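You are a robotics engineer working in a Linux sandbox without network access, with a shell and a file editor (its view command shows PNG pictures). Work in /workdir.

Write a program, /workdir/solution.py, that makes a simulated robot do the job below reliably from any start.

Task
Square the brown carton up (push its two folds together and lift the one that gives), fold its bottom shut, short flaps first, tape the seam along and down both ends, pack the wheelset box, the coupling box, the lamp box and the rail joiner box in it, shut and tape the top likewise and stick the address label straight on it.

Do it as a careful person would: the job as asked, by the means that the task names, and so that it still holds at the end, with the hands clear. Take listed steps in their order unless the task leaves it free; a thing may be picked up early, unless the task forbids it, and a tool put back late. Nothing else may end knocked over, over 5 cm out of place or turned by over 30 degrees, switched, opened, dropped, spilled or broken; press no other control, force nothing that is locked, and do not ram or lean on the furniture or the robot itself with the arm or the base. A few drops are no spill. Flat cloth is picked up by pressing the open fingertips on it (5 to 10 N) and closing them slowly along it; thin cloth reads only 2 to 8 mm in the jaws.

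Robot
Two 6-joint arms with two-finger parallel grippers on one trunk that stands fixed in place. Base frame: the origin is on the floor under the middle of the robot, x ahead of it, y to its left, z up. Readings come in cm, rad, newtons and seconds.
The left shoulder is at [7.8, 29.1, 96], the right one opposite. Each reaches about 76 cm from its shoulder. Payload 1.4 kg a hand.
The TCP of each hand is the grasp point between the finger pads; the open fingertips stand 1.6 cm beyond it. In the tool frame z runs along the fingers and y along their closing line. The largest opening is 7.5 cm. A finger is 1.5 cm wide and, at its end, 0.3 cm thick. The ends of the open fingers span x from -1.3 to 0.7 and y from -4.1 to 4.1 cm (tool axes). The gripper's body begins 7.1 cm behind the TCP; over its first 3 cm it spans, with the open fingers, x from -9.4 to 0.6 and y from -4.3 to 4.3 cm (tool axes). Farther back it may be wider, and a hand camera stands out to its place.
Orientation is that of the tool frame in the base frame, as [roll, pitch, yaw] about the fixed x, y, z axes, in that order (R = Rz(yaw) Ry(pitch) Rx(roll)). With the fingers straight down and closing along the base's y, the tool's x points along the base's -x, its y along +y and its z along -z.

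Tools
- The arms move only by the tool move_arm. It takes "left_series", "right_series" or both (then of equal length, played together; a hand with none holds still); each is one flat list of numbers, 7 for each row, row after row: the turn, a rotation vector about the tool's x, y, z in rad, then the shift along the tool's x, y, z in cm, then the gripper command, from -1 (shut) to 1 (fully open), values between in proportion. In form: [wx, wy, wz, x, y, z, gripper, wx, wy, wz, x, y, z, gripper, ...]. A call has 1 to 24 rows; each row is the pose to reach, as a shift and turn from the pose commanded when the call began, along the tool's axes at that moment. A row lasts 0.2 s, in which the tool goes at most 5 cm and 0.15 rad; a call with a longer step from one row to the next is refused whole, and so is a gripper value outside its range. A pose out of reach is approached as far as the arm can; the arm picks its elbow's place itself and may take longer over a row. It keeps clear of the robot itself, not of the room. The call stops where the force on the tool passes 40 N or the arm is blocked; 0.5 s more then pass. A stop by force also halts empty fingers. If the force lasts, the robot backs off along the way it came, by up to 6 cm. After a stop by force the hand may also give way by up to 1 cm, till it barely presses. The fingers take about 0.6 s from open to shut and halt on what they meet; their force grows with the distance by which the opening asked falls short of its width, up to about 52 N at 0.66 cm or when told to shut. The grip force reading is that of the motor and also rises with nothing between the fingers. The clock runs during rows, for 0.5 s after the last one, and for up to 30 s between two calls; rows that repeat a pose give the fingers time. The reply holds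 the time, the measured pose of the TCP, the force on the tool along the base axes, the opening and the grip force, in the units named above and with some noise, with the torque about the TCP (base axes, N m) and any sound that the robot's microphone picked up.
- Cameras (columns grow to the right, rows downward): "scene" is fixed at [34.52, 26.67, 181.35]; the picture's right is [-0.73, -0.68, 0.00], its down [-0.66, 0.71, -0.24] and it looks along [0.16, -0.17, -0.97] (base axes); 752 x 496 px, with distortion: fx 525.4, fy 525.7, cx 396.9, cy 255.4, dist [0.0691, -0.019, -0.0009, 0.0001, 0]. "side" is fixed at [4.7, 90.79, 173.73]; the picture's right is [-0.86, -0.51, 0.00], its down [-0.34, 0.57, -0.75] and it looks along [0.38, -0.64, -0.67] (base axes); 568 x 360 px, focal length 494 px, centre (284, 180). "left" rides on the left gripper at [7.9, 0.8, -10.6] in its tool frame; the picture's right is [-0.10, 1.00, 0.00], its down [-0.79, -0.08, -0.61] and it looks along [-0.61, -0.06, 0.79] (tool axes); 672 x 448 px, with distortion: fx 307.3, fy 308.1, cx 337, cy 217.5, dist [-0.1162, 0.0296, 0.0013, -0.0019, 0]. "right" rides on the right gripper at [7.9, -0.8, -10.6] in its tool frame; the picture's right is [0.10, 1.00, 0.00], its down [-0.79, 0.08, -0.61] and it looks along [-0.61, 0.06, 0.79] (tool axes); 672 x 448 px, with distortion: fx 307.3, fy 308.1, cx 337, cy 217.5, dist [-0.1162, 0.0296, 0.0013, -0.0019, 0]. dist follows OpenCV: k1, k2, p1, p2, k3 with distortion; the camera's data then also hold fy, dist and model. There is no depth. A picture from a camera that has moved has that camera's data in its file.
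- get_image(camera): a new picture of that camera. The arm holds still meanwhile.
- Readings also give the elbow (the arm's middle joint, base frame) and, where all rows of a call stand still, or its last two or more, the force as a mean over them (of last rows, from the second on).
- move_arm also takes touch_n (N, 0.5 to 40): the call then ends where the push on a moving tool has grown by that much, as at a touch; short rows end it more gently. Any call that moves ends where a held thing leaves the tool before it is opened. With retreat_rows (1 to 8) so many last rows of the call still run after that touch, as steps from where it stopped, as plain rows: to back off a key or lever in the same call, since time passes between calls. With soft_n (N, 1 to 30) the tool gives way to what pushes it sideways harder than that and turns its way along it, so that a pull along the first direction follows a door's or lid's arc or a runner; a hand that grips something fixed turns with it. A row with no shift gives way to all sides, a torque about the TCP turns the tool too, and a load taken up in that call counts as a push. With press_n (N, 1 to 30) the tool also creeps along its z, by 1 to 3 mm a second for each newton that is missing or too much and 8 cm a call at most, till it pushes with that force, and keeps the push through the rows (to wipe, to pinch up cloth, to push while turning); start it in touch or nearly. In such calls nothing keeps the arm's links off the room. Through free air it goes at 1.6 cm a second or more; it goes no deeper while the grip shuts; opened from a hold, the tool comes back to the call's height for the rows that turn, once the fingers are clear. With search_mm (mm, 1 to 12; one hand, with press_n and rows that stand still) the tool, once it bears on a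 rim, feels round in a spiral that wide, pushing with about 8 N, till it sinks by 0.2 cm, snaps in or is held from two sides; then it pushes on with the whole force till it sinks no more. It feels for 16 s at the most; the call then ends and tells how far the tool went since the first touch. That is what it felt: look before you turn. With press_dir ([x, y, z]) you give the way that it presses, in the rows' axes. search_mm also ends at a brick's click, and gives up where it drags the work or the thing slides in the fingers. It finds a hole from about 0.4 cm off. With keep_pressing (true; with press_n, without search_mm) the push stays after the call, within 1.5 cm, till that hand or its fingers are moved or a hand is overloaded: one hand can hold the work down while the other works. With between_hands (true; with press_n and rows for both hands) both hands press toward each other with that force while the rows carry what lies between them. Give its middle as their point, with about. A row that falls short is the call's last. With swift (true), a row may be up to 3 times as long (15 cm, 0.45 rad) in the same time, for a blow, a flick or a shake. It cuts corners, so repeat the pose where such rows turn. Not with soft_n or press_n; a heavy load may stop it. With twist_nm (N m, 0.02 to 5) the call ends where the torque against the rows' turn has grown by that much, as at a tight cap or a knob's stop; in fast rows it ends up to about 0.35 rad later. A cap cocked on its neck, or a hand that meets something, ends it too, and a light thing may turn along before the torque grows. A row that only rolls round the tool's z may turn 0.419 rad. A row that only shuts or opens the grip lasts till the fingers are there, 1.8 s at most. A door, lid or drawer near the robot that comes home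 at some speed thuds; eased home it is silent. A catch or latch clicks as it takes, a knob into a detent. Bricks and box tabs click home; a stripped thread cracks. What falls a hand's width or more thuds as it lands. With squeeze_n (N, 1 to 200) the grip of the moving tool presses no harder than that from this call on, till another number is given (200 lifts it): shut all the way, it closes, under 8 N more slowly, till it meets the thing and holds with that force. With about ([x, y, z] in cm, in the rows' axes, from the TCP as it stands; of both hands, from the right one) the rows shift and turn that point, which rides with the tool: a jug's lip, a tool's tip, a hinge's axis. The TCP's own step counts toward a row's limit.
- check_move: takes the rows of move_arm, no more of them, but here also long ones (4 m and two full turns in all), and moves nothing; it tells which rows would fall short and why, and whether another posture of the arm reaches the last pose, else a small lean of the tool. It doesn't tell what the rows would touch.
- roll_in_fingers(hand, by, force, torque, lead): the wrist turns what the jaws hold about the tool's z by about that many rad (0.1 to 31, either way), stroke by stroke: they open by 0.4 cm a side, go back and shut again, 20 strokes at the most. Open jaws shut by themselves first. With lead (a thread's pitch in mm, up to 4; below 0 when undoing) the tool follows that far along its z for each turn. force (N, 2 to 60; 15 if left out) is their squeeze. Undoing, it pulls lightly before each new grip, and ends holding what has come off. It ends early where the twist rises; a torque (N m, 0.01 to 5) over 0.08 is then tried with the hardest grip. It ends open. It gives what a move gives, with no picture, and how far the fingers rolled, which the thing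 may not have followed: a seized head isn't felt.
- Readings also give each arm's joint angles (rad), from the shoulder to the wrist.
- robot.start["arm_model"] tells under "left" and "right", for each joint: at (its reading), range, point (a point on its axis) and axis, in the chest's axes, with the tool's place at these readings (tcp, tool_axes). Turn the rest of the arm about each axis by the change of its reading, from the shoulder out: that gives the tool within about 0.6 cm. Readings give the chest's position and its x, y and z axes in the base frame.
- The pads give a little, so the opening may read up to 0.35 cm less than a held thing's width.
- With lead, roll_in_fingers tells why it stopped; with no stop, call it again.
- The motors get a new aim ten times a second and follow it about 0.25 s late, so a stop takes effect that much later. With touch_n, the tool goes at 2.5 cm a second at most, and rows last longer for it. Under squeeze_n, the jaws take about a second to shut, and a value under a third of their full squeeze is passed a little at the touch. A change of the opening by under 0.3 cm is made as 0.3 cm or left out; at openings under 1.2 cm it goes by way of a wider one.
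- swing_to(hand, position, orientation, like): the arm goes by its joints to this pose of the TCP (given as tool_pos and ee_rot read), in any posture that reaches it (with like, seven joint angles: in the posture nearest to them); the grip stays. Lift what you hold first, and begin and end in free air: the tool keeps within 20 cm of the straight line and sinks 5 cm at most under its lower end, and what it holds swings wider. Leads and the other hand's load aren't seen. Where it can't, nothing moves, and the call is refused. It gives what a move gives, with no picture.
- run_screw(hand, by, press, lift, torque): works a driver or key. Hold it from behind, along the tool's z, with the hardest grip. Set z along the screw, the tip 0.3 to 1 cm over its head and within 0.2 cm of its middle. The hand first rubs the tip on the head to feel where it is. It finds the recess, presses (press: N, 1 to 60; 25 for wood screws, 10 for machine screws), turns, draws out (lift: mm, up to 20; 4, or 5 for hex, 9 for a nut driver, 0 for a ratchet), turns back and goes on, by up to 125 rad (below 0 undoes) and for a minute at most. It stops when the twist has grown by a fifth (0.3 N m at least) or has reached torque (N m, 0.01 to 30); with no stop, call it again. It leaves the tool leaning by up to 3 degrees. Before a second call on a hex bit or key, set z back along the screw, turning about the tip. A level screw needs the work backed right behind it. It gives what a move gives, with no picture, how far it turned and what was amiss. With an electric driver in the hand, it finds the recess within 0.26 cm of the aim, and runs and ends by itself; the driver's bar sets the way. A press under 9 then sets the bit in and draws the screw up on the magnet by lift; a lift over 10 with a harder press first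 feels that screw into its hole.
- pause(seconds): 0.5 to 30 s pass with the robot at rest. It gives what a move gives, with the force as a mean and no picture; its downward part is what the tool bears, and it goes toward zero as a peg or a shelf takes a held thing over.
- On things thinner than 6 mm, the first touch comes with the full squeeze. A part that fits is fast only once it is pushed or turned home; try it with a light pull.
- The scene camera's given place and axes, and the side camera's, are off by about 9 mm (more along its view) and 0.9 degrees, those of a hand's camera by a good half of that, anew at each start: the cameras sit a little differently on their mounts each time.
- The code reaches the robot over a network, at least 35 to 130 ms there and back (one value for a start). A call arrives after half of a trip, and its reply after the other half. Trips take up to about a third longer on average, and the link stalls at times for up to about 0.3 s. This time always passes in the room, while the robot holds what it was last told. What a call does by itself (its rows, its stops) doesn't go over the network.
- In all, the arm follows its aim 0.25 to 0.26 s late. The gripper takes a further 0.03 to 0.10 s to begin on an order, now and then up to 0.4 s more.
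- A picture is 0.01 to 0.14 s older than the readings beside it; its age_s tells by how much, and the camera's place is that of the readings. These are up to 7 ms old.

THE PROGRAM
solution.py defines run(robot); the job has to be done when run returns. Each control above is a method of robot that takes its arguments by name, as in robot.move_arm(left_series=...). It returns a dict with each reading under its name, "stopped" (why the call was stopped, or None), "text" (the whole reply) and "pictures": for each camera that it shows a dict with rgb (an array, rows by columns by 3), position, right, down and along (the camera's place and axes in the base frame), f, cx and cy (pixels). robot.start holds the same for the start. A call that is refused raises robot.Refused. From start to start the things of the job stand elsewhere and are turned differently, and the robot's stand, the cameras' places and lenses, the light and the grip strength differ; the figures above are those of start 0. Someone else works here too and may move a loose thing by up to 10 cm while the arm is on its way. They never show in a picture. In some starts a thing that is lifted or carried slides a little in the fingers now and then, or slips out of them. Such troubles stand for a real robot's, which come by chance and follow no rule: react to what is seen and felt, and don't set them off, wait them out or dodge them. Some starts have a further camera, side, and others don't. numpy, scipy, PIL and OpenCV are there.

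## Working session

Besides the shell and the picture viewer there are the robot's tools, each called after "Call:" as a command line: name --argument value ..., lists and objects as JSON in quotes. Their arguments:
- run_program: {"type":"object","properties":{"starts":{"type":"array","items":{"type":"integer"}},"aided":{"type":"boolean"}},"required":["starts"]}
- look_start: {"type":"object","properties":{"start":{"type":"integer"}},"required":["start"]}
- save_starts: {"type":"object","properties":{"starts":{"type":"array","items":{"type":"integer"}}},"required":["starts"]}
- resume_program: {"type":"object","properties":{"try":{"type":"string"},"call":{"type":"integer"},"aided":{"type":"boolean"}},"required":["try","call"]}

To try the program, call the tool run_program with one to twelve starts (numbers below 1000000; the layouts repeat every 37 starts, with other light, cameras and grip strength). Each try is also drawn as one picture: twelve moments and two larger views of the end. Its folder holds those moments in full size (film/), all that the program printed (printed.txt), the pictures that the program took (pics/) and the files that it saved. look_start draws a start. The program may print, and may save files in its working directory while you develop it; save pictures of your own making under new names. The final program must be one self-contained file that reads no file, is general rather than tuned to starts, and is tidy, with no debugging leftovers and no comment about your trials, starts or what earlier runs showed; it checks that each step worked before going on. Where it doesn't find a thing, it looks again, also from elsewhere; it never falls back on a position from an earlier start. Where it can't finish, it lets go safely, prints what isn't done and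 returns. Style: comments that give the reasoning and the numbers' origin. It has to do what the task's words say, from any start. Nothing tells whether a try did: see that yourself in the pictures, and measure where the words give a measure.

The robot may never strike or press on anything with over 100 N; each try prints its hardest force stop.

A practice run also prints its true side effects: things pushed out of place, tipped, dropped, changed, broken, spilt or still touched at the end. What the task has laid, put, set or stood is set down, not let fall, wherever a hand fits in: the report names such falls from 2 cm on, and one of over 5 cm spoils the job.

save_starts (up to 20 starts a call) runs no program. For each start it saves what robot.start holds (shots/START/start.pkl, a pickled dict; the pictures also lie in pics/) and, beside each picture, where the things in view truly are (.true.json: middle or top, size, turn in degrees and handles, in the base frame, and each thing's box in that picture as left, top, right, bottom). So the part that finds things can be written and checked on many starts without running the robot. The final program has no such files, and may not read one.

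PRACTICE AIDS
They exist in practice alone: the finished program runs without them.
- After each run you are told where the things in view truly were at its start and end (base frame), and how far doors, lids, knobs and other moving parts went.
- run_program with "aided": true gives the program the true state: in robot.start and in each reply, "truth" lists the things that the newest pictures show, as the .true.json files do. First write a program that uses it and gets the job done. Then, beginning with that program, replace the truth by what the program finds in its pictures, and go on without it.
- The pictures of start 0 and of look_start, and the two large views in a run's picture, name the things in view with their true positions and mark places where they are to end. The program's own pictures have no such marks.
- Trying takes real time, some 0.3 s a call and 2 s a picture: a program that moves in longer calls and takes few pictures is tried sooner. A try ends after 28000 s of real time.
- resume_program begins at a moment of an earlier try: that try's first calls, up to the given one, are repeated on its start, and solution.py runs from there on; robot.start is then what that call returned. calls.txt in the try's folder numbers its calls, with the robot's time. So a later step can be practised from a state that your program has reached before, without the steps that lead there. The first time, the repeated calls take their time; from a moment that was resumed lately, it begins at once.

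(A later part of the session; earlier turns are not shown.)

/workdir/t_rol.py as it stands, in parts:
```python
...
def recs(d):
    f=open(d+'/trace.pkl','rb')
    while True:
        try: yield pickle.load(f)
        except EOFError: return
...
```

```bash
cd /workdir && sed -n 480,960p src/f_job.py
```

```text
                return self.note_gun(place)
            self.rig.obstacles["gun"] = gun_blocks(gun)
            fault, grip, skew = self.best_gun_grip(gun)
            shove = self.drag_gun if abs(gun.R[2, 2]) > cos(50) else self.topple_gun
            if fault > (75 if length(gun.p - shoved_from) > 3 else 500) and shove(gun):
                shoved_from = gun.p
            elif fault < 500:
                self.carry_gun(gun, grip, skew)
            else:
                break
        raise Snag("the gun can't be got back to its place")

    def best_gun_grip(self, gun):
        """The grip that allows the best rest, what speaks against it, and how far the fingers
        are turned from it. They may come 20 degrees askew: they turn the gun as they shut."""
        rig, hand = self.rig, self.left
        grips, (rests, faults) = gun_grips(), self.gun_rests()
        tools, options = gun.then(grips), [(np.inf, None, None)]
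        for skew in [NOTHING] + [np.radians(angle) * axis for angle in (20, -20) for axis in (gun.R[:, 0], Z)]:
            R = turn(skew) @ tools.R
            ease = np.min([hand.eases(Goal(tools.p - back * R[..., 2], R, gap=WIDE), rig.blocks(["card"]))
                           for back in (0, 2, 4, 7)], 0)
            joints, room = hand.joints_for(Goal(tools.p + 4 * Z, R))
            # The farther a grip is from the centre of mass, the sooner the gun droops in it.
            options += [(30 * length(skew) + 25 * (1 - ease[k]) + length(grips.p[k] - GUN_MIDDLE)
                         + self.rests_in_reach(grips.pick(k), joints[k], rests, faults).min(), grips.pick(k), turn(skew))
                        for k in np.flatnonzero((ease > 0.15) & (room > 0.03))]
        return min(options, key=lambda option: option[0])

    def carry_gun(self, gun, grip, skew):
        rig, hand = self.rig, self.left
        p, R = gun.then(grip)
        far, *near = [Goal(p - back * skew @ R[:, 2], skew @ R, gap=WIDE) for back in (7, 4, 0)]
        rig.travel({hand: far})
        rig.go(hand, *near, step=1)
        rig.grip(hand, 0, squeeze_n=200)
        if hand.width < 1.5:
            return self.let_gun_go()
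        self.hold_gun(grip)
        rig.shift(hand, NOTHING, 4 * Z, step=1)
        self.lay_gun_down()

    def reach_out(self, points, gap):
        """Goals that take the left fingertips through the points, slanted outward as far as
        the reach demands, or None."""
        def goals(style):
            axes = [aim(bearing(point - self.left.arm.turret) + style[0], style[1]) for point in points]
            return [Goal(point - 0.7 * R[:, 0], R, gap=gap) for point, R in zip(points, axes)]

        best = goals(self.rig.choose(self.left, product((0, -15, -30), (30, 40, 50, 58)), goals, ("gun", "card")))
        return best if self.rig.ease(self.left, best, ("gun", "card")) > -0.5 else None

    def topple_gun(self, gun):
        """Tips a gun that stands on edge onto its plate. Gives whether that can be done."""
        rim, side = gun.at(HUB) + (ROLL_RADIUS - 1.5) * Z, gun.R[:, 2] * (1, 1, 0)
        goals = self.reach_out([rim + 7 * side + 6 * Z, rim + 7 * side, rim - 5 * side, rim + 6 * Z], 0)
        if goals:
            self.rig.travel({self.left: goals[0]})
            self.rig.go(self.left, *goals[1:], step=0.8)
        return bool(goals)

    def drag_gun(self, gun):
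        """Draws a lying gun past the carton and nearer, with the fingertips bearing on its
        roll; they shut on the knob there, if it is uppermost. Gives whether that can be done."""
        rig, hand = self.rig, self.left
        top = gun.at(HUB) + 2.7 * Z
        clear = self.gun_park.p[1] - 15 - gun.at(GUN_CORNERS)[:, 1].min()
        end = vec(self.front + 9, top[1] + clear, top[2])
        goals = length(end - top) > 6 and self.reach_out(
            [top + 4 * Z, top, top + (-4, max(clear, 0), 0), end, end + 5 * Z], 5.5)
        if goals:
            rig.travel({hand: goals[0]})
            lower = rig.feel({hand: goals[1]._replace(push=-10 * Z)}) * Z
            rig.grip(hand, 0, squeeze_n=200)
            rig.obstacles["gun"] = gun_blocks(gun._replace(p=gun.p + end - top))
            rig.go(hand, *[Goal(goal.p - lower, goal.R, -10 * Z) for goal in goals[2:4]], step=1)
            rig.go(hand, goals[3]._replace(p=goals[3].p - lower), goals[4])
        return bool(goals)

    # -- Squaring -------------------------------------------------------------------------

    def lying_spot(self):
        """Where the hands get at the short flaps of the lying carton with their cameras
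        between trunk and bench: far out, but short of the card, 35 cm behind the front."""
        return Place(vec(min(51.5, self.front + 20.5), np.clip(self.board_edge + 29, 20, 27), BENCH), -6)

    def flat_spot(self):
        """The right fingertip needs 4 cm between its fold and the board. If that puts the
        carton far to the left, it has to lie nearer for the right arm to reach."""
        x, y, _ = self.lying_spot().p
        more = max(self.board_edge + 29 - y, 0)
        return Place(vec(min(x, 51.5 - more), y + more, BENCH), min(more, 5) - 6)

    def drag_flat(self, target):
        """Slides the flat carton with a fingertip on each of its upper walls."""
        def tip(style, place, height, force=0):
            x, y, azimuth, tilt = style
            R = aim(azimuth, tilt)
            return Goal(place.at(x, y, height) - 0.6 * R[:, 0], R, -force * Z, 0)

        styles = {hand: self.rig.choose(
            hand, [(x, y, azimuth, tilt) for tilt in (15, 30, 45) for x in (0, -4)],
            lambda style: [tip(style, place, height) for place in (self.places["flat carton"], target)
                           for height in (1, 5)], without=("flat carton",))
            for hand, y, azimuth in ((self.left, 5, -10), (self.right, -19, 40))}

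        def tips(place, height, force=0):
            return {hand: tip(style, place, height, force) for hand, style in styles.items()}

        flat = self.reach_for("flat carton", partial(tips, height=5), "scene")
        stations = tips(flat, 1.3), tips(flat, 0.9, 6), tips(target, 0.9, 6), tips(target, 1.3), tips(target, 5)
        self.rig.move({hand: [goals[hand] for goals in stations] for hand in styles}, step=1)
        self.note("flat carton", target)
        self.search("flat carton")

    def square(self):
        if self.carton is None:
            self.open_flat()
        self.lean_over()
        self.see_carton("shear")
        if abs(self.carton.shear) > 12:
            raise Snag("the carton doesn't stay square")

    def open_flat(self):
        """The right fingertip has to bear on its fold at the height of the crease, about a
        centimetre above where it bears on the bench; only then do the two layers part.
        Lower, the carton is lifted shut; higher, the fingertip slips over it."""
        height = 0.95
        for _ in range(8):
            if self.places["flat carton"].differs(self.flat_spot(), 2, 4):
                self.drag_flat(self.flat_spot())
            change = self.raise_wall(height)
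            if not change:
                return
            height += change
            self.search("flat carton")
        raise Snag("the flat carton doesn't open")

    def raise_wall(self, height):
        """Pushes the folds together and lifts the right one till its wall is upright; the
        left fingertip stands on the bench as a stop. If the carton stays flat, it gives how
        much higher the next try should be."""
        rig, left, right = self.rig, self.left, self.right
        stop_pose = rz(15) @ ry(-12) @ aim(-90, 24, 90)
        low_pose = rz(-12) @ ry(-14) @ rx(30) @ aim(0, 0)
        wall = 2 * HALF_X

        def beside(flat, up=2.2):
            return {left: Goal(flat.at(0.3, HALF_Y + 1.5, up), flat.R @ stop_pose, gap=0),
                    right: Goal(flat.at(0.3, -HALF_Y - wall - 1.5, up), flat.R @ low_pose, gap=0)}

        def squeeze(*stations):
            """Lifts and pushes; gives how far apart the folds then are."""
            rig.move({left: [Goal(stop, left.goal.R, -0.6 * force * along - 6 * Z) for _, force in stations],
                      right: [Goal(start + up * Z, flat.R @ low_pose, force * along) for up, force in stations]},
                     step=0.5)
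            return length(right.tip - left.tip)

        def arc(angle, high_pose):
            # The creases push back with 8 N at first and 4 N at last. Only a harder push,
            # aimed toward the other fold, keeps the lower wall on the bench.
            push = rx(-0.7 * angle) @ Y * np.interp(angle, (35, 70), (12, 7))
            return Goal(start - 0.5 * Z + (along * (1 - cos(angle)) + Z * sin(angle)) * wall,
                        flat.R @ blend(low_pose, high_pose, (angle - 20) / 60), flat.R @ push)

        def let_go(change):
            rig.move({hand: [Goal(hand.tip - hand.goal.R[:, 2], hand.goal.R), goal]
                      for hand, goal in beside(flat, 4).items()})
            return change

        flat = self.reach_for("flat carton", beside, "scene")
        along = flat.R @ Y
        rig.move({hand: [goal._replace(push=-4 * Z)] for hand, goal in beside(flat, 0.2).items()}, step=0.5)
        rig.go(left, Goal(left.tip, left.goal.R, -6 * Z))
        rig.settle(right, Goal(right.tip + height * Z, right.goal.R), within=0.07)
        rig.shift(right, 3.6 * along, step=0.5)
        stop, start = left.tip, right.tip
        flat_length = squeeze((1, 4), (2.5, 4))
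        # The creases give at 10 to 16 N.
        if flat_length < 2 * HALF_Y + wall - 1.5 or squeeze((2.5, 10), (2.5, 19)) < flat_length - 2.5:
            return let_go(-0.2)
        squeeze((2.5, 12))
        high_pose = rig.choose(right, [rz(5) @ ry(-a) @ rx(b) @ aim(0, 0) for a, b in ((32, 32), (38, 37), (44, 42))],
                               lambda pose: [arc(a, pose) for a in (50, 90)], without=("flat carton",))
        rig.go(right, arc(20, high_pose), arc(35, high_pose), step=1)
        # With the wall raised by 35 degrees, the folds are 1.6 cm closer than when flat;
        # the harder push adds 0.5 cm to that in the readings.
        closer = flat_length - length(right.tip - left.tip)
        if not 1.1 < closer < 3.5:
            rig.go(right, arc(15, high_pose), Goal(start, flat.R @ low_pose, along * 2), step=1)
            return let_go(0.16 if closer < 2 else -0.12)
        # The stop has to make way for the left wall. Friction on the bench takes over.
        bear = flat.R @ vec(0, 2, -11)
        rig.go(right, *[arc(a, high_pose) for a in range(45, 80, 10)], arc(82, high_pose)._replace(push=bear), step=1.2)
        rig.go(left, Goal(stop + 0.5 * Z + along, left.goal.R), Goal(stop + 3 * Z + 4 * along, left.goal.R))
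        rig.go(right, arc(90, high_pose)._replace(push=bear), step=1.2)
        del rig.obstacles["flat carton"]
        self.note_carton(Carton(Place(start + along * (wall + HALF_Y + 0.3) - flat.R @ X * 0.3, flat.yaw), True, False))
        return 0

    def lean_over(self):
        """The creases spring back by about 50 degrees. So the carton is leant 45 degrees
        past square by a fingertip on its upper wall, and kept so while they creep."""
        rig, left, right = self.rig, self.left, self.right
        place, begin = self.carton.place, int(90 + self.carton.shear)
        pose = place.R @ ry(-25) @ aim(-90, 20, 90)
        # The creases of the lower wall lie one card up, and the fingertip two more above that.
        pivot = vec(*place.at(0, -2 - HALF_X * sin(self.carton.shear), 0)[:2], BENCH + 2 * CARD)

        def on_top(angle, radius):
            return Goal(pivot + place.R @ vec(0, -cos(angle), sin(angle)) * radius, pose, gap=0)

        top = on_top(begin, 2 * HALF_X)
        rig.travel({left: top._replace(p=top.p + 3 * Z)})
        pivot += (0.3 - rig.feel({left: top._replace(p=top.p + 0.3 * Z, push=-5 * Z)})) * Z
        if length(right.tip - place.p) < 20:
            rig.shift(right, 1.5 * Z - place.R @ Y * 3)
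        rig.go(left, *[on_top(a, 13.9) for a in range(begin, 125, 10)], on_top(130, 14.1), on_top(136, 14.1), step=1.2)
        rig.pause(10)
        rig.go(left, *[on_top(a, 14.3) for a in (130, 120, 110, 100, 88)], on_top(88, 18), step=1.2)
        self.note_carton(self.carton._replace(shear=0))

    # -- Turning --------------------------------------------------------------------------

    def tumble(self, grip, radius, after):
        """A quarter turn, near side up. The carton is pinched between two fingertips on its
        end walls, at grip (x and z), off its centre of mass toward the side that is to come
        up. Lifted by radius, it swings round under its own weight; it is set down as after.
        """
        after = after.grounded()
        end = Place(after.place.at(grip[1], 0, -grip[0]), after.place.yaw)
        # Swinging, the far side reaches out by the radius, which must stay short of the card.
        # The hands sag by 0.4 cm, and the carton creeps down in the pinch by up to 1 cm.
        high = Place(vec(min(end.p[0] - 2, 61 - radius), end.p[1], BENCH + radius + 2.2), end.yaw)

        def path(place):
            start = Place(place.at(grip[0], 0, grip[1]), place.yaw)
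            return [start, Place(start.p + (high.p - start.p) * (0.4, 0.15, 0.5), start.yaw), high,
                    Place(end.p + end.R @ vec(-1.5, 0, 1.2), end.yaw), Place(end.p + 0.1 * Z, end.yaw)]

        # 4 N hold the carton's 1 N with room to spare, and still let it swing.
        self.attitudes = [after, self.carton._replace(place=after.place).grounded()]
        self.carry(path, 4)
        self.note_carton(after)
        self.see_carton()
        if self.carton.lying != after.lying:
            raise Snag("the carton has swung back")

    def bring(self, spot, distance=3, angle=8):
        """Slides the carton to a spot, unless it is about there."""
        target = self.carton._replace(place=spot).grounded()
        # The lying tube would buckle in a firm pinch halfway up its walls.
        lower, force = (4, 3) if target.lying else (0, 6)
        if self.carton.place.differs(target.place, distance, angle):
            self.carry(lambda start: [Place(p - lower * Z, yaw) for p, yaw in (start, target.place)], force)
            self.note_carton(target)
            self.see_carton(*() if target.foot_shut else ["shear"])

    def carry(self, path, force):
        """Pinches the end walls and takes the line between the fingertips along a path,
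        which is a function of the carton's place."""
        rig = self.rig

        def touch(hand, style, axis, half, force=0):
            azimuth, tilt = style
            R = aim(axis.yaw / 2 - hand.side * azimuth, tilt, 90 * hand.side)
            # The corner on the camera's side is the one that touches.
            return Goal(axis.at(0, hand.side * half, 0) - 0.7 * R[:, 0], R, axis.R @ Y * -hand.side * force, 0)

        styles = {hand: rig.choose(hand, [(first - less, tilt) for tilt in (70, 62, 54) for less in (0, 8, 16)],
                                   lambda style: [touch(hand, style, axis, half) for axis in path(self.carton.place)
                                                  for half in (END, END + 3)], without=("carton",))
                  for hand, first in ((self.left, 65), (self.right, 72))}

        def pinch(axis, half, force=0):
            return {hand: touch(hand, style, axis, half, force) for hand, style in styles.items()}

        def follow(stations):
            rig.move({hand: [goals[hand] for goals in stations] for hand in styles}, step=1)

        axes = path(self.approach(lambda place: pinch(path(place)[0], END + 3)))
        half = END - rig.feel(pinch(axes[0], END, force), before=0.9, beyond=1.3, stride=0.3)
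        follow([pinch(axis, half, force) for axis in axes[1:3]])
        if axes[3:]:
            rig.pause(2)   # for the swing to die down
            follow([pinch(axis, half, force) for axis in axes[3:]])
        follow([pinch(axes[-1], half + away) for away in (1, 3.5)])

    def work_spot(self, least_y=14, from_board=16.5, from_feeder=35):
        """The right hand passes over the boxes, but not over a feeder at the board's near end."""
        label = self.places["label"].p
        if label[0] < self.places["board"].p[0]:
            least_y = max(least_y, label[1] + from_feeder)
        return Place(vec(np.clip(self.front + 10, 45, 48), max(least_y, self.board_edge + from_board), 0), WORK_YAW)

    def closing_spot(self):
        """The work spot, or as much farther off as the right wrist needs to roll the far flap in."""
        (x, y, _), height = self.work_spot().p, self.carton.place.p[2]
        spots = [Place(vec(min(x + out, 48), y + left, height), WORK_YAW)
                 for out, left in ((0, 0), (1.5, 0), (3, 0), (3, 2), (3, 4))]
        return self.rig.choose(self.right, spots, lambda spot: [self.on_corner(spot, 1, 70, 82)],
                               without=("carton",), enough=0.5)

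    def standing_spot(self):
        """Where the carton is stood up; the right wrist can't follow it round to the working yaw."""
        return Place(self.work_spot(from_board=13.5, from_feeder=29).p - X, -6)

    def packing_spot(self):
        """Farther left, to leave room for handing the boxes over."""
        return self.work_spot(25, 28)._replace(yaw=-16)

    def stand_up(self):
        """The open tube would shear in a pinch, so each hand grips a short flap. The wrists
        pitch through only half the turn; then they take a new grip, one after the other."""
        if not self.carton.lying:
            return
        rig = self.rig

        def on_flap(hand, start, spot, grip, turned, up=0.7, out=0, gap=None):
            """A grip is how far across the flap it is, and the tilt it would have at no turn."""
            across, tilt = grip
            middle = start.p + (spot.p - start.p) * min(turned / 45, 1)
            middle[2] = BENCH + OPEN * sin(turned) + (MID_X + CARD / 2) * cos(turned) + up
            R = rz(start.yaw + (spot.yaw - start.yaw) * turned / 90) @ ry(turned)
            return Goal(middle + R @ vec(2.6 - OPEN - out, hand.side * MID_Y, across), R @ aim(0, tilt), gap=gap)

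        def easiest(spot, grips, stations):
            """The best grip for each hand, and the ease of the one that is worse off."""
            def goals(hand, grip):
                return [on_flap(hand, self.carton.place, spot, grip, *station) for station in stations]

            best = {hand: rig.choose(hand, grips, partial(goals, hand), without=("carton",)) for hand in rig.hands}
            return best, min(rig.ease(hand, goals(hand, grip), without=("carton",)) for hand, grip in best.items())

        # Low on the flap at first, for the fingers' slanted backs to clear the upper flap.
        # Tilted by 76 degrees, a hand's camera needs more room in front of the bench.
        def first_grips(spot):
            tilts = [72, 68, 65, 62] + [76] * int(self.carton.place.p[0] < self.front + 16)
            return easiest(spot, [(-4.8, tilt) for tilt in tilts], ((0, 0, 3.5), (0, 0), (45,)))

        def second_grips(spot):
            return easiest(spot, [(across, tilt) for across in (1, -2) for tilt in range(108, 145, 5)],
                           ((45,), (90,), (90, 0.2, 3)))

        spot = self.standing_spot()
        spots = [Place(spot.p + X * x, spot.yaw + yaw) for x in (1, -1) for yaw in (-6, 0, 6)]
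        spot = max(spots, key=lambda spot: min(second_grips(spot)[1], 0.7))
        if first_grips(spot)[1] < 0.15:
            self.bring(self.lying_spot(), 0)
        if self.carton.shear < -6:
            self.square()
        first, second = first_grips(spot)[0], second_grips(spot)[0]
        start = self.approach(lambda place: {
            hand: on_flap(hand, place, spot, grip, 0, 8, 4.5, 4.5) for hand, grip in first.items()})

        def together(grips, *stations, **options):
            rig.move({hand: [on_flap(hand, start, spot, grip, *station) for station in stations]
                      for hand, grip in grips.items()}, **options)

        together(first, (0, 0, 3.5), (0, 0))
        for hand in rig.hands:
            self.grip_card(hand)
        self.attitudes = [self.carton._replace(place=spot, lying=lying).grounded() for lying in (True, False)]
        together(first, *[(turned,) for turned in (0, 15, 30, 45)], step=1.2)
        for hand, grip in second.items():
            rig.grip(hand, 2)
            together({hand: grip}, (45,))
            self.grip_card(hand)
        together(second, (60,), (75,), (90,), (90, 0.2), step=1.2)
        self.note_carton(self.carton._replace(place=spot, lying=False))
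        together(second, (90, 0.2, 0, 3), (90, 0.2, 0, 3))
        rig.move({hand: [Goal(hand.goal.p - 6 * hand.goal.R[:, 2], hand.goal.R)] for hand in rig.hands})
        self.see_carton("shear")
        if self.carton.lying:
            raise Snag("the carton has fallen back")

    def grip_card(self, hand):
        self.rig.grip(hand, 0, squeeze_n=200)
        if hand.width < 0.12:
            raise Snag("the fingers missed the flap")

    def turn_over(self):
        """Two more quarter turns. The open flaps draw the centre of mass 1.1 cm their way."""
        spot = self.packing_spot()
        spot.p[1] = min(spot.p[1], 26)   # farther left, the hand would come down on the gun
        if not self.carton.foot_shut:
            self.tumble((-4, -1.1), np.hypot(OPEN - 1.1, MID_X + 4), Carton(spot, True, True))
        if self.carton.lying:
            self.tumble((-3.4, 0), np.hypot(SHUT + 3.4, MID_X), Carton(spot, False, True))

    # -- Folding --------------------------------------------------------------------------

    def fold_short_flaps(self):
        """A push on one flap would slide the light carton, so each is first creased while
        the other hand backs the opposite wall. They spring back by two fifths of their
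        deepest fold, so both are then pushed as far into the carton as they go."""
        for hand in self.rig.hands:
            if getattr(self.carton, hand.name) < 30:
                self.push_short_flaps([hand], 84)
        self.push_short_flaps(self.rig.hands, 134)
        if min(self.carton.left, self.carton.right) < 62:
            raise Snag("a short flap stands up again")

    def push_short_flaps(self, pushers, deepest):
        if self.carton.foot_shut:
            # Far to the left, the left wrist can't follow a carton that is turned so much.
            spot = self.closing_spot()
            self.bring(spot._replace(yaw=np.interp(spot.p[1], (17, 24), (WORK_YAW, -9))))
        else:
            self.bring(self.standing_spot(), 4, 16)   # sliding may shear the open tube
        rig = self.rig
        begin = {hand: getattr(self.carton, hand.name) for hand in pushers}
        fingers = hand_points(0)
        fingers = fingers[fingers[:, 2] > -8] + 0.3 * X

        def on_flap(hand, style, place, angle, force=5.5, off=0):
            if hand in pushers:
                # A crease yields at about 30 N cm, 27 degrees from where it rests.
                angle, radius = max(angle, begin[hand]), np.interp(angle, (40, 60), (5, 5.6))
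                force = min(force, 0.2 * (angle - begin[hand]))
            else:
                angle, radius, force = 0, -1.5, min(force, 0.2 * angle) * cos(angle)
            azimuth, roll, x = style
            R = aim(-hand.side * azimuth, np.interp(angle, (60, 134), (60, 34)), hand.side * roll)
            inward = -hand.side * Y
            outward, normal = inward * sin(angle) + Z * cos(angle), Z * sin(angle) - inward * cos(angle)
            points = fingers @ R.T
            stands_off = -(points @ normal)[points @ outward + radius < FLAP].min()
            tip = (vec(x, hand.side * MID_Y, SHORT_HINGE) + outward * radius
                   + normal * (stands_off + CARD / 2 + off) + 0.3 * R[:, 0])
            return Goal(place.at(*tip), place.R @ R, place.R @ -normal * force, 0)

        # Only these slants keep the hand between the long flaps and off the end wall.
        styles = {hand: rig.choose(hand, [(54, 50, 0), (50, 45, 0.3), (46, 48, 0.2)],
                                   lambda style: [on_flap(hand, style, self.carton.place, a, off=off)
                                                  for a, off in ((0, 3), (70, 3), (90, 0), (deepest, 0))],
                                   without=("carton",))
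                  for hand in rig.hands}
        place = self.approach(lambda place: {hand: on_flap(hand, styles[hand], place, 0, off=3) for hand in rig.hands})

        def fold(stations, step):
            rig.move({hand: [on_flap(hand, styles[hand], place, *station) for station in stations]
                      for hand in rig.hands}, step=step)

        self.note_carton(self.carton._replace(**{hand.name: 0.58 * deepest for hand in pushers}))
        fold([(a,) for a in (0, *range(14, deepest + 1, 10))], 0.7)
        rig.pause(2)
        fold([(share * deepest, force) for share, force in ((0.9, 4), (0.78, 2), (0.67, 1), (0.56, 0))]
             + [(0.52 * deepest, 0, 2), (35, 0, 4)], 1.5)
        self.see_carton("shear", "left", "right")

    def fold_long_flaps(self):
        """Creases the long flaps, the far one first, so that they lean well in."""
        if min(self.carton.left, self.carton.right) < 62:
            self.fold_short_flaps()
        self.bring(self.closing_spot())
        for name, side in (("far", 1), ("near", -1)):
            if getattr(self.carton, name) < 28:
                self.roll_flap(name, side)
                self.see_carton("near", "far")
            if getattr(self.carton, name) < 28:
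                raise Snag(f"the {name} flap stands up again")

    @staticmethod
    def on_corner(place, side, tilt, angle, out=0, force=0, gap=None):
        """The right hand on the corner of a long flap, or out from it, rising over the feeder."""
        R = ry(-side * angle)
        tip = vec(side * MID_X, 0, LONG_HINGE + 0.7 * out) + R @ vec(0, -8 - out, 5.2)
        return Goal(place.at(*tip), place.R @ R @ aim(90, tilt), -force * Z, gap)

    def roll_flap(self, name, side):
        """Takes a long flap by its right corner and rolls it in about its crease. A push
        would slide the light carton; a twist doesn't. The short flaps' edges would jam the
        first long flap, so the left hand keeps them down till that flap lies over them."""
        rig, left, right = self.rig, self.left, self.right
        begin = getattr(self.carton, name)

        def corner(angle, out=0, force=0):
            return self.on_corner(place, side, tilt, angle, out, force)

        def bar(place, style, back=0):
```

```bash
cd /workdir && sed -n 960,1414p src/f_job.py
```

```text
        def bar(place, style, back=0):
            # Leaning, the fingers' slanted backs lie level across the gap, on both short flaps.
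            # High up, the wrist has to tilt forward.
            lean, azimuth, x = style
            R = place.R @ ry(-lean - 2.5 * max(back - 6, 0)) @ aim(azimuth - 90, 41, 180)
            return Goal(place.at(x, -5.4, SHORT_HINGE - 0.4) + back * (0.8 * Z + 0.3 * place.R @ Y), R, gap=0)

        def roll(*angles):
            """The crease's 35 N cm would tip the carton, if the hand didn't bear down."""
            rig.go(right, *[corner(max(a, begin), force=5) for a in angles], step=0.7)

        def ease_in(angle):
            # A free flap bends the wrist by 4 degrees; a jammed one pries the fingers apart.
            roll(angle)
            if length(rotvec(right.R.T @ right.goal.R)) > np.radians(7) or right.width > 0.42:
                rig.go(right, corner(begin), step=0.8)
                raise Snag("the flap is jammed")

        # Tilted less, the fingers' slanted backs would run into the opposite flap.
        deepest, tilt = rig.choose(right, product((82, 77), (78, 74, 70)), lambda way: [
            self.on_corner(self.carton.place, side, way[1], a, out, gap=4.5) for a, out in ((0, 5), (45, 5), (way[0], 0))],
            without=("carton",), enough=0.15)
        style = rig.choose(left, ((8, 8, 0.5), (16, 4, 0.5), (24, 0, 1.5)), lambda style: [
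            bar(self.carton.place, style, back) for back in (0, 6, 14)], without=("carton",))
        first = side > 0

        def ready(place):
            goals = {right: self.on_corner(place, side, tilt, begin, out=5, gap=4.5)}
            return {left: bar(place, style, 12), **goals} if first else goals

        place = self.approach(ready)
        if first:
            rig.go(left, bar(place, style, 5))
            rig.go(left, bar(place, style)._replace(push=-4 * Z), step=0.7)
        rig.go(right, corner(begin))
        self.grip_card(right)
        roll(begin)
        ease_in(16)
        ease_in(32)
        if first:
            rig.go(left, *[bar(place, style, back) for back in (2, 6, 14)])
        self.note_carton(self.carton._replace(**{name: 42}))
        roll(45, 58, 70, deepest)
        rig.go(right, *[corner(a, force=force) for a, force in ((68, 3), (56, 1), (45, 0))], step=1.2)
        rig.grip(right, 2.5)
        rig.go(right, corner(45, 5))

    # -- Taping ---------------------------------------------------------------------------

    def tape(self):
        """One hand holds the gun, so the other can't both keep the two flaps down and stay
        out of its way. It keeps them down from the right while their left half is taped;
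        then it only has to steady the carton for the whole strip."""
        if len(self.carton.taped) < len(STRETCHES):
            self.fold_long_flaps()
            self.take_gun()
            if min(self.carton.near, self.carton.far) < 80:
                self.tack()
            self.lay_strip()
            self.lay_gun_down()
        self.see_carton()

    def roller(self, y, z, lean, push=(0, 0)):
        """The roller at y and z in the seam's plane. Lean is how far the gun's handle is
        ahead of it; the push is along y and z."""
        place = self.carton.place
        return Goal(place.at(0, y, z), place.R @ rx(-lean) @ aim(0, 90), place.R @ vec(0, *push))

    def stroke(self, *stations, step=0.5):
        """Rolls through the stations; gives how often tape was heard coming off the roll."""
        before = self.rig.heard["rip"]
        self.rig.go(self.left, *[self.roller(*station) for station in stations], step=step)
        return self.rig.heard["rip"] - before

    def note_tape(self, stretch, rips):
        """The roll is heard every 2 to 4 cm of tape that sticks."""
        if rips >= (4 if stretch == "seam" else 1):
            self.carton = self.carton._replace(taped={stretch, *self.carton.taped})

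    def tail(self):
        """How low the roller goes on the end walls: on the second seam, not onto the first one's tape."""
        return 0.8 if self.carton.foot_shut else -0.2

    def tack(self):
        rig, left, right = self.rig, self.left, self.right
        top = SHUT + ROLLER_RADIUS

        def astride(place, tilt, angle, force=0, up=0):
            # Each finger's lower corner stays on its flap 5.6 cm from the crease.
            R = place.R @ aim(90, tilt)
            x = MID_X - 5.6 * sin(angle) + CARD / 2 * cos(angle)
            z = LONG_HINGE + 5.6 * cos(angle) + CARD / 2 * sin(angle) + up
            return Goal(place.at(0, -5, z) - 0.7 * R[:, 0], R, -force * Z, min(2 * x, WIDE))

        tilt = rig.choose(right, (56, 64), lambda tilt: [
            astride(self.carton.place, tilt, a, up=up) for a, up in ((40, 4), (90, 0))], without=("carton",))
        place = self.approach(lambda place: {right: astride(place, tilt, 40, up=4)})
        rig.go(right, *[astride(place, tilt, a, force) for a, force in (
            (40, 0), (50, 3), (60, 7), (70, 10), (80, 12), (90, 14))], step=0.6)
        # Under this load the carton may sway on its open flaps, and the tape only takes
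        # within 1.4 cm of the seam.
        self.note_carton(self.carton._replace(near=90, far=90, left=90, right=90).mended(self.look()))
        rig.travel({left: self.roller(3, top + 3.5, 38)})
        self.check_grip()
        top -= rig.feel({left: self.roller(2.5, top, 38, (0, -8))}, before=1.2, stride=0.5)
        rips = self.stroke((9.6, top, 38, (1, -8))) + self.down_left_end()
        rig.shift(right, NOTHING, 4 * Z - place.R @ Y * 3, step=1)
        if rips < 3:
            raise Snag("the tape didn't take")

    def down_left_end(self):
        """Lifts off at the left edge (rolling over it, the roller would drop), starts again
        right under it, rolls down and leans the blade onto the wall to cut."""
        top = self.carton.place.local(self.left.p)[2]
        wall, high, low = END + ROLLER_RADIUS, top - 2, top - 5.8 + self.tail()
        self.stroke((10.4, top + 0.5, 45), (wall + 1.5, top + 0.4, 55), (wall + 1.8, high, 58), step=0.8)
        wall -= self.rig.feel({self.left: self.roller(wall, high, 58, (-6, 0))}, before=0.8)
        cuts = self.rig.heard["snap"]
        rips = self.stroke((wall, low, 58, (-6, -1)))
        for lean in (33, 22):
            self.stroke((wall + 0.2, low, lean, (-4, 0)))
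            if self.rig.heard["snap"] > cuts:
                self.note_tape("left end", rips)
                break
        self.stroke((wall + 4, low + 1, 30), (wall + 8, top + 4, 20), step=2)
        if self.rig.heard["snap"] == cuts:
            raise Snag("the tape wasn't cut")
        return rips

    def lay_strip(self):
        rig, left, right = self.rig, self.left, self.right
        top, wall = SHUT + ROLLER_RADIUS, -END - ROLLER_RADIUS

        def steady(place, azimuth, up=0, force=0):
            return Goal(place.at(5, -6, SHUT + 0.65 + up), place.R @ aim(azimuth, 75, -10), -force * Z, 0)

        azimuth = rig.choose(right, (117, 112, 107), lambda azimuth: [
            steady(self.carton.place, azimuth, up) for up in (0, 3)], without=("carton",))
        self.note_carton(self.carton.mended(self.look()))
        place = self.approach(lambda place: {right: steady(place, azimuth, 3)})
        rig.feel({right: steady(place, azimuth, force=13)})
        self.note_carton(self.carton.mended(self.look()))
        rig.travel({left: self.roller(wall - 2, top + 1, 15)})   # leaning, the roll clears the right arm
        self.stroke((wall - 2, 3, 12), (wall - 2.2, self.tail(), 0), step=1.5)
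        self.check_grip()
        wall += rig.feel({left: self.roller(wall, self.tail(), 0, (6, 0))}, before=1.2, beyond=2.5, stride=0.6)
        self.note_tape("right end", self.stroke((wall, 4.2, 0, (6, 0))))
        # Still pushing, the roller climbs over the edge and springs onto the top.
        self.stroke((wall + 0.7, 5, 0, (4, 0)), (wall + 0.7, 5.8, 0, (4, 0)), (wall + 2.3, top + 0.2, 0, (2, 0)))
        seam = self.stroke((wall + 3.1, top, 3, (1, -4)), (wall + 4.1, top, 8, (1, -8)), (-4, top, 15, (1, -8)),
                           (2, top, 25, (1, -8)))
        top = place.local(left.p)[2]
        self.note_tape("seam", seam + self.stroke((6, top, 30, (1, -8)), (9.6, top, 38, (1, -8))))
        self.down_left_end()
        rig.shift(right, NOTHING, 4 * Z, step=1)
        for stretch in STRETCHES:
            if stretch not in self.carton.taped:
                raise Snag(f"the tape didn't take on the {stretch}")

    # -- Packing --------------------------------------------------------------------------

    def pack(self, name):
        """Only the right arm reaches the board, and only the left one down into the carton:
        the box is handed over by way of the bench. The boxes go side by side on the floor,
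        since a pile would be in the short flaps' way."""
        self.put_boxes_down()
        if name in self.lost:
            self.find_box(name)
        self.lost.add(name)
        if not self.is_packed(name):
            self.bring(self.packing_spot())
            if self.left_grasp(name, self.places[name])[1] < 0.4:
                self.hand_over(name)
            self.put_in(name)
            self.find_box(name)
            self.see_carton()
            if not self.is_packed(name):
                raise Snag(f"the {name} is not in the carton")
        del self.rig.obstacles[name]

    def is_packed(self, name):
        return self.ground(self.places[name].p) == BENCH + 2 * CARD

    def find_box(self, name):
        """The carton's walls can hide a box from the scene camera, but not from a hand above them."""
        if self.is_packed(name):
            self.rig.travel({self.left: self.way_in(name, self.carton.place)[0]})
            if self.spot(self.look("left"), name, [self.places[name]], 6, 90):
                return
        self.search(name)

    def from_above(self, name, place, lean, up=0, tilt=0):
        """The left hand on a box that lies along the x of place. Only leaning, with its
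        camera raised toward the carton's end, does the hand fit between the flaps."""
        (long, wide, high), (end, _) = self.sizes[name], SLOTS[name]
        return Goal(place.at(end * min(1.4, long / 2 - 1.6), 0, high - 1) + up * Z,
                    place.R @ rx(-tilt) @ ry(-end * lean) @ aim(0, 0, 90 + 90 * end), gap=wide + 2.6)

    def left_grasp(self, name, place):
        """How the left hand best takes a box, as a function of the height above it, and
        how easy that is."""
        def ease(grasp):
            return self.rig.ease(self.left, [grasp(0), grasp(4.5)], without=(name, "board"))

        grasps = [partial(self.from_above, name, place._replace(yaw=place.yaw + about), lean)
                  for lean in (PACKING_LEAN, 8) for about in (0, 180)]
        grasp = max(grasps, key=lambda grasp: min(ease(grasp), 0.6))
        return grasp, ease(grasp)

    def right_grasp(self, name, place, style, up=0):
        """The right hand on a box from behind: tilt, turn against the box, place along it."""
        tilt, skew, x = style
        _, wide, high = self.sizes[name]
        return Goal(place.at(x, 0, high - 1.3) + up * Z, aim(place.yaw + skew, tilt),
                    gap=WIDE if skew else wide + 2.8)

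    def grasp_box(self, hand, name, goal):
        rig, box = self.rig, self.places[name]
        rig.go(hand, goal, step=1.2)
        rig.grip(hand, 0, squeeze_n=18)
        if abs(hand.width - self.sizes[name][1]) > 0.6:
            rig.grip(hand, goal.gap)
            rig.shift(hand, 6 * Z)
            raise Snag(f"the fingers missed the {name}")
        del rig.obstacles[name]
        # A refuge is over the bench, and where the arm doesn't hide the carton.
        refuge = (Goal(vec(self.front + 7, self.carton.place.p[1] + 24, 92), aim(0, 25)) if hand is self.left
                  else Goal(goal.p + 4.5 * Z, goal.R))
        hand.take(name, [(*(box.at(x, 0, 1.6) - goal.p) @ goal.R, 2) for x in (-2, 0, 2)], refuge)
        hand.source = goal._replace(gap=0), box
        rig.shift(hand, 4.5 * Z)

    def set_box_down(self, hand, goal, place, play):
        name = hand.holds
        self.rig.feel({hand: goal._replace(push=-2 * Z, gap=0)}, before=0.8, stride=0.4)
        hand.let_go()
        self.note(name, place)
        self.rig.grip(hand, self.sizes[name][1] + play)

    def put_boxes_down(self):
        """Takes a box that a snag has left in a hand back to where it came from."""
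        for hand in self.rig.hands:
            if hand.holds in BOXES:
                goal, place = hand.source
                self.rig.travel({hand: goal._replace(p=goal.p + 3.5 * Z)})
                self.set_box_down(hand, goal, place, 2)
                self.rig.shift(hand, 4.5 * Z)

    def hand_over(self, name):
        rig, right = self.rig, self.right
        long = self.sizes[name][0]
        spots = [Place(vec(self.front + x, max(self.board_edge + 5.5, y), BENCH), yaw)
                 for y in (3, 0, -3) for x in (5, 7, 3) for yaw in (40, 25, 55, 70)]
        spot = rig.choose(self.left, spots, lambda spot: [
            self.from_above(name, spot, PACKING_LEAN, up) for up in (0, 4.5)])

        def at_spot(style, up=0):
            tilt, _, x = style   # the fingers turn a box their way as they shut
            return self.right_grasp(name, spot, (tilt, 0, x), up)

        def goals(place, style):
            return [goal for up in (0, 4.5) for goal in (self.right_grasp(name, place, style, up), at_spot(style, up))]

        def easiest(place):
            place = place._replace(yaw=fold_angle(place.yaw - 20, 180) + 20)
            styles = [(tilt, skew, x) for skew in (0, 15, -15, 28) for x in (0, 1.3 - long / 2)
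                      for tilt in (20, 28, 35, 42, 48)]
            return place, rig.choose(right, styles, partial(goals, place), without=(name, "board"))

        def ease(place):
            return rig.ease(right, goals(*easiest(place)), without=(name, "board"))

        for _ in range(3):
            if ease(self.places[name]) < 0.2:
                self.draw_box(name, ease)
        box, style = easiest(self.reach_for(
            name, lambda place: {right: self.right_grasp(name, *easiest(place), 4.5)}, "right"))
        self.grasp_box(right, name, self.right_grasp(name, box, style))
        rig.travel({right: at_spot(style, 3.5)._replace(gap=0)})
        self.set_box_down(right, at_spot(style), spot, 2)
        rig.shift(right, 4.5 * Z)
        self.search(name)

    def draw_box(self, name, ease):
        """Slides a box to where it is easier to grasp, with the fingertips bearing on its top.
        With its camera to the side, the hand reaches farther than it does to grasp. Tilted by
        over 45 degrees, it would bear with a finger's slippery back instead of its pad."""
        rig, hand, box = self.rig, self.right, self.places[name]
        long, wide, high = self.sizes[name]
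        rim = np.array([box.at(x * long / 2, y * wide / 2, 1) for x in (-1, 0, 1) for y in (-1, 0, 1)])
        others = rig.blocks(("bench", "board", name))

        def is_free(shift):
            return (distances(np.linspace(rim, rim + shift, 9)[1:], others).min() > 0.6
                    and all(self.ground(box.p + shift * 1.2 * share) == self.ground(box.p) for share in (0.5, 1)))

        def merit(shift):
            return min(ease(box._replace(p=box.p + shift)), 0.6) - length(shift) / 100

        def on_top(place, style, up=0, push=NOTHING):
            inset, skew, tilt, roll = style
            near = np.clip(place.local(hand.arm.turret)[0], inset - long / 2, long / 2 - inset)
            R = aim(bearing(place.p - hand.arm.turret) + skew, tilt, roll)
            return Goal(place.at(near, 0, high + 0.3 + up) + 0.3 * R[:, 0], R, push, 0)

        def goals(end, style):
            return [on_top(place, style, up) for place in (box, end) for up in (0, 2)]

        shifts = filter(is_free, [rz(azimuth) @ X * way for way in (3, 6, 9, 12) for azimuth in range(90, 290, 20)])
        for shift in sorted([NOTHING, *shifts], key=merit, reverse=True):
            if shift is NOTHING:
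                return
            end = box._replace(p=box.p + shift)
            style = rig.choose(hand, product((long / 2, 1.1), (0, 12, -12, 24, 36), (25, 35, 44), (90, -90)),
                               partial(goals, end), without=(name, "board"), enough=0.6)
            if rig.ease(hand, goals(end, style), without=(name, "board")) > 0:
                break
        box = self.reach_for(name, lambda place: {hand: on_top(place, style, 2)}, "scene")
        lower = rig.feel({hand: on_top(box, style, push=-4 * Z)})
        pull = 2.5 * shift / length(shift) - 4 * Z
        rig.go(hand, on_top(box, style, -lower, pull), on_top(end, style, -lower, pull),
               on_top(end, style, -lower), on_top(end, style, 2), step=0.7)
        self.note(name, end)
        self.search(name)

    def slot(self, name, carton, x):
        end = SLOTS[name][0] * (6.2 - min(1.4, self.sizes[name][0] / 2 - 1.6))
        return Place(carton.at(x, end, 2 * CARD - SHUT), carton.yaw + 90)

    def way_in(self, name, carton):
        """High up, the wrist has to tilt forward. The tips go out to their row once the hand's
        body is between the walls; there, only these tilts keep both it and the motor on the
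        back of the wrist off the flaps."""
        row = SLOTS[name][1]
        tilt = 17 if row > 0 else 1
        stations = (1.5, 18, 18), (1.3, 11, 12), (0.8, 6, 6), (row, 3, tilt), (row, 0.1 + 0.03 * tilt, tilt)
        return [self.from_above(name, self.slot(name, carton, x), PACKING_LEAN, up, tilt)._replace(gap=None)
                for x, up, tilt in stations]

    def put_in(self, name):
        rig, hand = self.rig, self.left
        box = self.reach_for(name, lambda place: {hand: self.left_grasp(name, place)[0](4.5)}, "left")
        self.grasp_box(hand, name, self.left_grasp(name, box)[0](0))
        carton = self.approach(lambda place: {hand: self.way_in(name, place)[0]})
        *way, floor = self.way_in(name, carton)
        self.way_out, self.places[name] = way[::-1], self.slot(name, carton, SLOTS[name][1])
        rig.go(hand, *way[1:], step=1.2)
        self.set_box_down(hand, floor, self.places[name], 1.2)
        rig.go(hand, *self.way_out, step=2)
        self.way_out = []

    # -- The label ------------------------------------------------------------------------

    def stick_label(self):
        if not self.label_laid:
            if self.right.holds != "label":
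                self.draw_label()
            self.lay_label()
        self.press_label()

    @staticmethod
    def label_seat(carton):
        """On the near flap and the tape, along the seam, as the instruction card shows it."""
        return Place(carton.at(-2.9, 0, SHUT), carton.yaw + 90)

    @staticmethod
    def on_label(label, grip, back=0, up=0, gap=None):
        """The right hand on the label's free end, or that much beyond it."""
        x, y, skew, tilt = grip
        return Goal(label.at(x - back, y, up), aim(label.yaw + skew, tilt, -90), gap=gap)

    def draw_label(self):
        """The fingertips reach 1.6 cm over the label's end. If that points away, they come
        from the side, with their straight edges along the feeder's lip; the carton is then
        turned first, till the wrist can bring the label over it in that grip."""
        rig, right = self.rig, self.right
        grips = [(-4.1, 0, 0, tilt) for tilt in (78, 72, 66, 60)] + [(-4.7, 0.5, -92, 84), (-5.2, 0.5, -100, 84)]
        grip = rig.choose(right, grips, lambda grip: [
            self.on_label(self.places["label"], grip, back, gap=3) for back in (0, 4)], without=("label",))
        self.label_grip = (*grip[:3], 76)   # so tilted, the lower finger's back is level

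        def over(carton):
            return [self.on_label(self.label_seat(carton), self.label_grip, back, up) for back, up in ((0, 1), (0, 5), (9, 4))]

        spots = [Place(vec(*self.work_spot().p[:2], BENCH + SHUT), yaw) for yaw in range(WORK_YAW, 20, 5)]
        self.bring(rig.choose(right, [self.carton.place, *spots], over, without=("carton",), enough=0.4), 2, 3)
        label = self.reach_for("label", lambda label: {right: self.on_label(label, grip, 4, gap=3)}, "scene")
        rig.go(right, self.on_label(label, grip), step=1)
        rig.grip(right, 0, squeeze_n=200)
        rig.go(right, self.on_label(label, grip, 3.5, 0.5), self.on_label(label, grip, 4, 7), step=0.8)
        # It droops by 30 degrees.
        p, R = self.on_label(Place(NOTHING, 0), grip)[:2]
        right.take("label", [(*(vec(x - 4, y, -0.4 * x) - p) @ R, 1) for x in (0, 4.5, 9) for y in (-3.5, 3.5)], right.goal)

    def see_label(self, seat, up=0):
        """The label's place near its seat, or None."""
        label, score = self.look().find(label_shape(False), seat._replace(p=seat.p + up * Z), 4, 20)
        return label._replace(p=label.p - up * Z) if score > 0.6 else None

    def dab(self, label, azimuth, along, across, force=0, up=0):
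        return Goal(label.at(along, across, up + 0.3), label.R @ aim(azimuth, 25), -force * Z, 0)

    def lay_label(self):
        """The label would stay on the right hand's finger, so the left one presses it on before
        it is let go. Till then it doesn't stick, and can be set straight."""
        rig, left, right, grip = self.rig, self.left, self.right, self.label_grip
        held = seat = self.label_seat(self.approach(lambda place: {right: self.on_label(self.label_seat(place), grip, up=5)}))
        for _ in range(3):
            rig.go(right, self.on_label(held, grip, up=1), step=0.8)
            label = self.see_label(seat, 0.5)
            if label is None:
                right.let_go()
                raise Snag("the label hasn't come along")
            if not label.differs(seat, 1.5, 4):
                break
            rig.shift(right, 2 * Z)
            held = Place(seat.at(*label.local(held.p)), held.yaw + seat.yaw - label.yaw)
        azimuths = (-110,) if grip[2] == 0 else (-150, -165, -135)   # clear of the right hand's camera
        azimuth = next((azimuth for azimuth in azimuths if rig.try_travel({left: self.dab(seat, azimuth, 4, 0, up=3)})), None)
        if azimuth is None:
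            raise Snag("there is no way for the left hand to the label")
        rig.feel({left: self.dab(seat, azimuth, 4, 0, 8)})
        rig.grip(right, 1)
        right.let_go()
        self.label_laid = True
        rig.go(right, self.on_label(held, grip, 4, 0.9), self.on_label(held, grip, 9, 4), step=0.6)
        rig.shift(left, NOTHING, 2 * Z)

    def press_label(self):
        rig, left = self.rig, self.left
        self.rest(self.right)
        seat = self.label_seat(self.approach(lambda place: {left: self.dab(self.label_seat(place), -110, 4.4, 0, up=3)}))
        lower = rig.feel({left: self.dab(seat, -110, 4.4, 0, 8)})
        for along in (4.4, 2.2, 0, -2.2, -4.4):
            rig.go(left, *[self.dab(seat, -110, along, across, force, up - lower) for across in (0, -2.5, 2.5)
                           for force, up in ((0, 1.5), (0, 0), (8, 0), (0, 0), (0, 1.5))], step=1)
        rig.shift(left, 4 * Z)
        self.see_carton()
        seat = self.label_seat(self.carton.place)
        label = self.see_label(seat)
        if label is None or label.differs(seat, 3, 6):
            raise Snag("the label doesn't sit straight on its place")


def run(robot):
    job = Job(robot)
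    steps = job.steps()
    for done, (_, step) in enumerate(steps):
        try:
            job.attempt(step)
        except Snag as snag:
            job.give_up()
            print(f"Stopped, since {snag}. Not done: {'; '.join(name for name, _ in steps[done:])}.")
            return
    print("The carton is packed, taped and labelled.")
```

```bash
cd /workdir && cat t_rol.py && python3 - <<'E'
from t_rol import recs
r=recs('runs/098_start94')
print(type(r), len(r))
for x in r:
    if 172<=x['n']<=252:
        print(x['n'], x.get('by'), x.get('heard'))
E
```

```text
"where the roller truly was, against the true seam"
import sys,glob; from dev import *
def recs(d):
    f=open(d+'/trace.pkl','rb')
    while True:
        try: yield pickle.load(f)
        except EOFError: return
if __name__=='__main__':
 for d in sorted(sum([glob.glob('runs/'+a+'*') for a in sys.argv[1:]],[])):
    out=[]
    for r in recs(d):
        by=r['by'].split(':')[0]; h=r['hands']['l']; c=r['carton']
        if by not in('tack','lay_strip','down_left_end') or h['goal'] is None or length(h['goal'].push)<5: continue
        t=true_carton(r['T'],c); g=r['T'].get('red tape gun')
        if not t: continue
        P=t[0].place; s='%s%d(%.1f'%(by[0],r['heard'].get('rip',0),P.local(h['p'])[0])
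        if g:
            a,b=P.local(vec(*g['handles'][0])),P.local(vec(*g['centre'])); s+=' T%.1f'%(a+(b-a)*2.4)[0]
        out.append(s+')')
    print(d[5:],*out)Traceback (most recent call last):
  File "<stdin>", line 3, in <module>
TypeError: object of type 'generator' has no len()
```

```bash
cd /workdir && ls runs/098_start94/pics | head -150 | tr '\n' ' '; ls runs/098_start94/film; sed -n 225,252p runs/098_start94/calls.txt | cut -c1-200
```

```text
000_left.json 000_left.png 000_right.json 000_right.png 000_scene.json 000_scene.png 000_side.json 000_side.png 004_scene.json 004_scene.png 008_scene.json 008_scene.png 011_scene.json 011_scene.png 014_scene.json 014_scene.png 018_left.json 018_left.png 019_right.json 019_right.png 023_left.json 023_left.png 024_right.json 024_right.png 028_left.json 028_left.png 029_right.json 029_right.png 032_left.json 032_left.png 033_right.json 033_right.png 040_left.json 040_left.png 052_scene.json 052_scene.png 058_scene.json 058_scene.png 062_scene.json 062_scene.png 094_scene.json 094_scene.png 100_scene.json 100_scene.png 119_scene.json 119_scene.png 124_scene.json 124_scene.png 131_scene.json 131_scene.png 134_scene.json 134_scene.png 141_scene.json 141_scene.png 144_scene.json 144_scene.png 152_scene.json 152_scene.png 156_scene.json 156_scene.png 168_scene.json 168_scene.png 171_scene.json 171_scene.png 187_scene.json 187_scene.png 189_scene.json 189_scene.png 201_scene.json 201_scene.png 204_left.json 204_left.png 208_left.json 208_left.png 209_left.json 209_left.png 211_scene.json 211_scene.png 213_scene.json 213_scene.png 215_left.json 215_left.png 236_scene.json 236_scene.png 238_scene.json 238_scene.png 245_scene.json 245_scene.png 248_left.json 248_left.png 282_scene.json 282_scene.png 283_scene.json 283_scene.png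 287_scene.json 287_scene.png 300_scene.json 300_scene.png 303_scene.json 303_scene.png 316_scene.json 316_scene.png 319_right.json 319_right.png 332_scene.json 332_scene.png 335_left.json 335_left.png 346_scene.json 346_scene.png 347_scene.json 347_scene.png 350_left.json 350_left.png 355_scene.json 355_scene.png 365_left.json 365_left.png 367_scene.json 367_scene.png 370_right.json 370_right.png 381_scene.json 381_scene.png 384_left.json 384_left.png 389_scene.json 389_scene.png 398_left.json 398_left.png 400_scene.json 400_scene.png 403_right.json 403_right.png 416_scene.json 416_scene.png 419_left.json 419_left.png 424_scene.json 424_scene.png 435_left.json 435_left.png 437_scene.json 437_scene.png 440_right.json 440_right.png 453_scene.json 453_scene.png 456_left.json 456_left.png 00_0s.png
01_152s.png
02_384s.png
03_556s.png
04_773s.png
05_907s.png
06_1034s.png
07_1142s.png
08_1215s.png
09_1304s.png
10_1340s.png
11_1402s.png
225 528.0 s move_arm
226 529.2 s move_arm
227 533.2 s move_arm
228 536.3 s move_arm
229 537.5 s move_arm
230 538.4 s move_arm
231 539.2 s move_arm
232 540.1 s move_arm
233 540.9 s move_arm
234 542.2 s move_arm
235 544.7 s move_arm
236 547.5 s move_arm
237 549.2 s move_arm
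238 551.2 s move_arm
239 552.7 s move_arm
240 554.3 s move_arm
241 556.2 s move_arm
242 561.2 s move_arm
243 563.0 s move_arm
244 563.9 s move_arm
245 565.5 s move_arm
246 566.8 s move_arm
247 571.1 s move_arm
248 575.6 s move_arm
249 575.7 s get_image
250 577.3 s get_image
251 579.9 s pause
252 583.0 s move_arm
```

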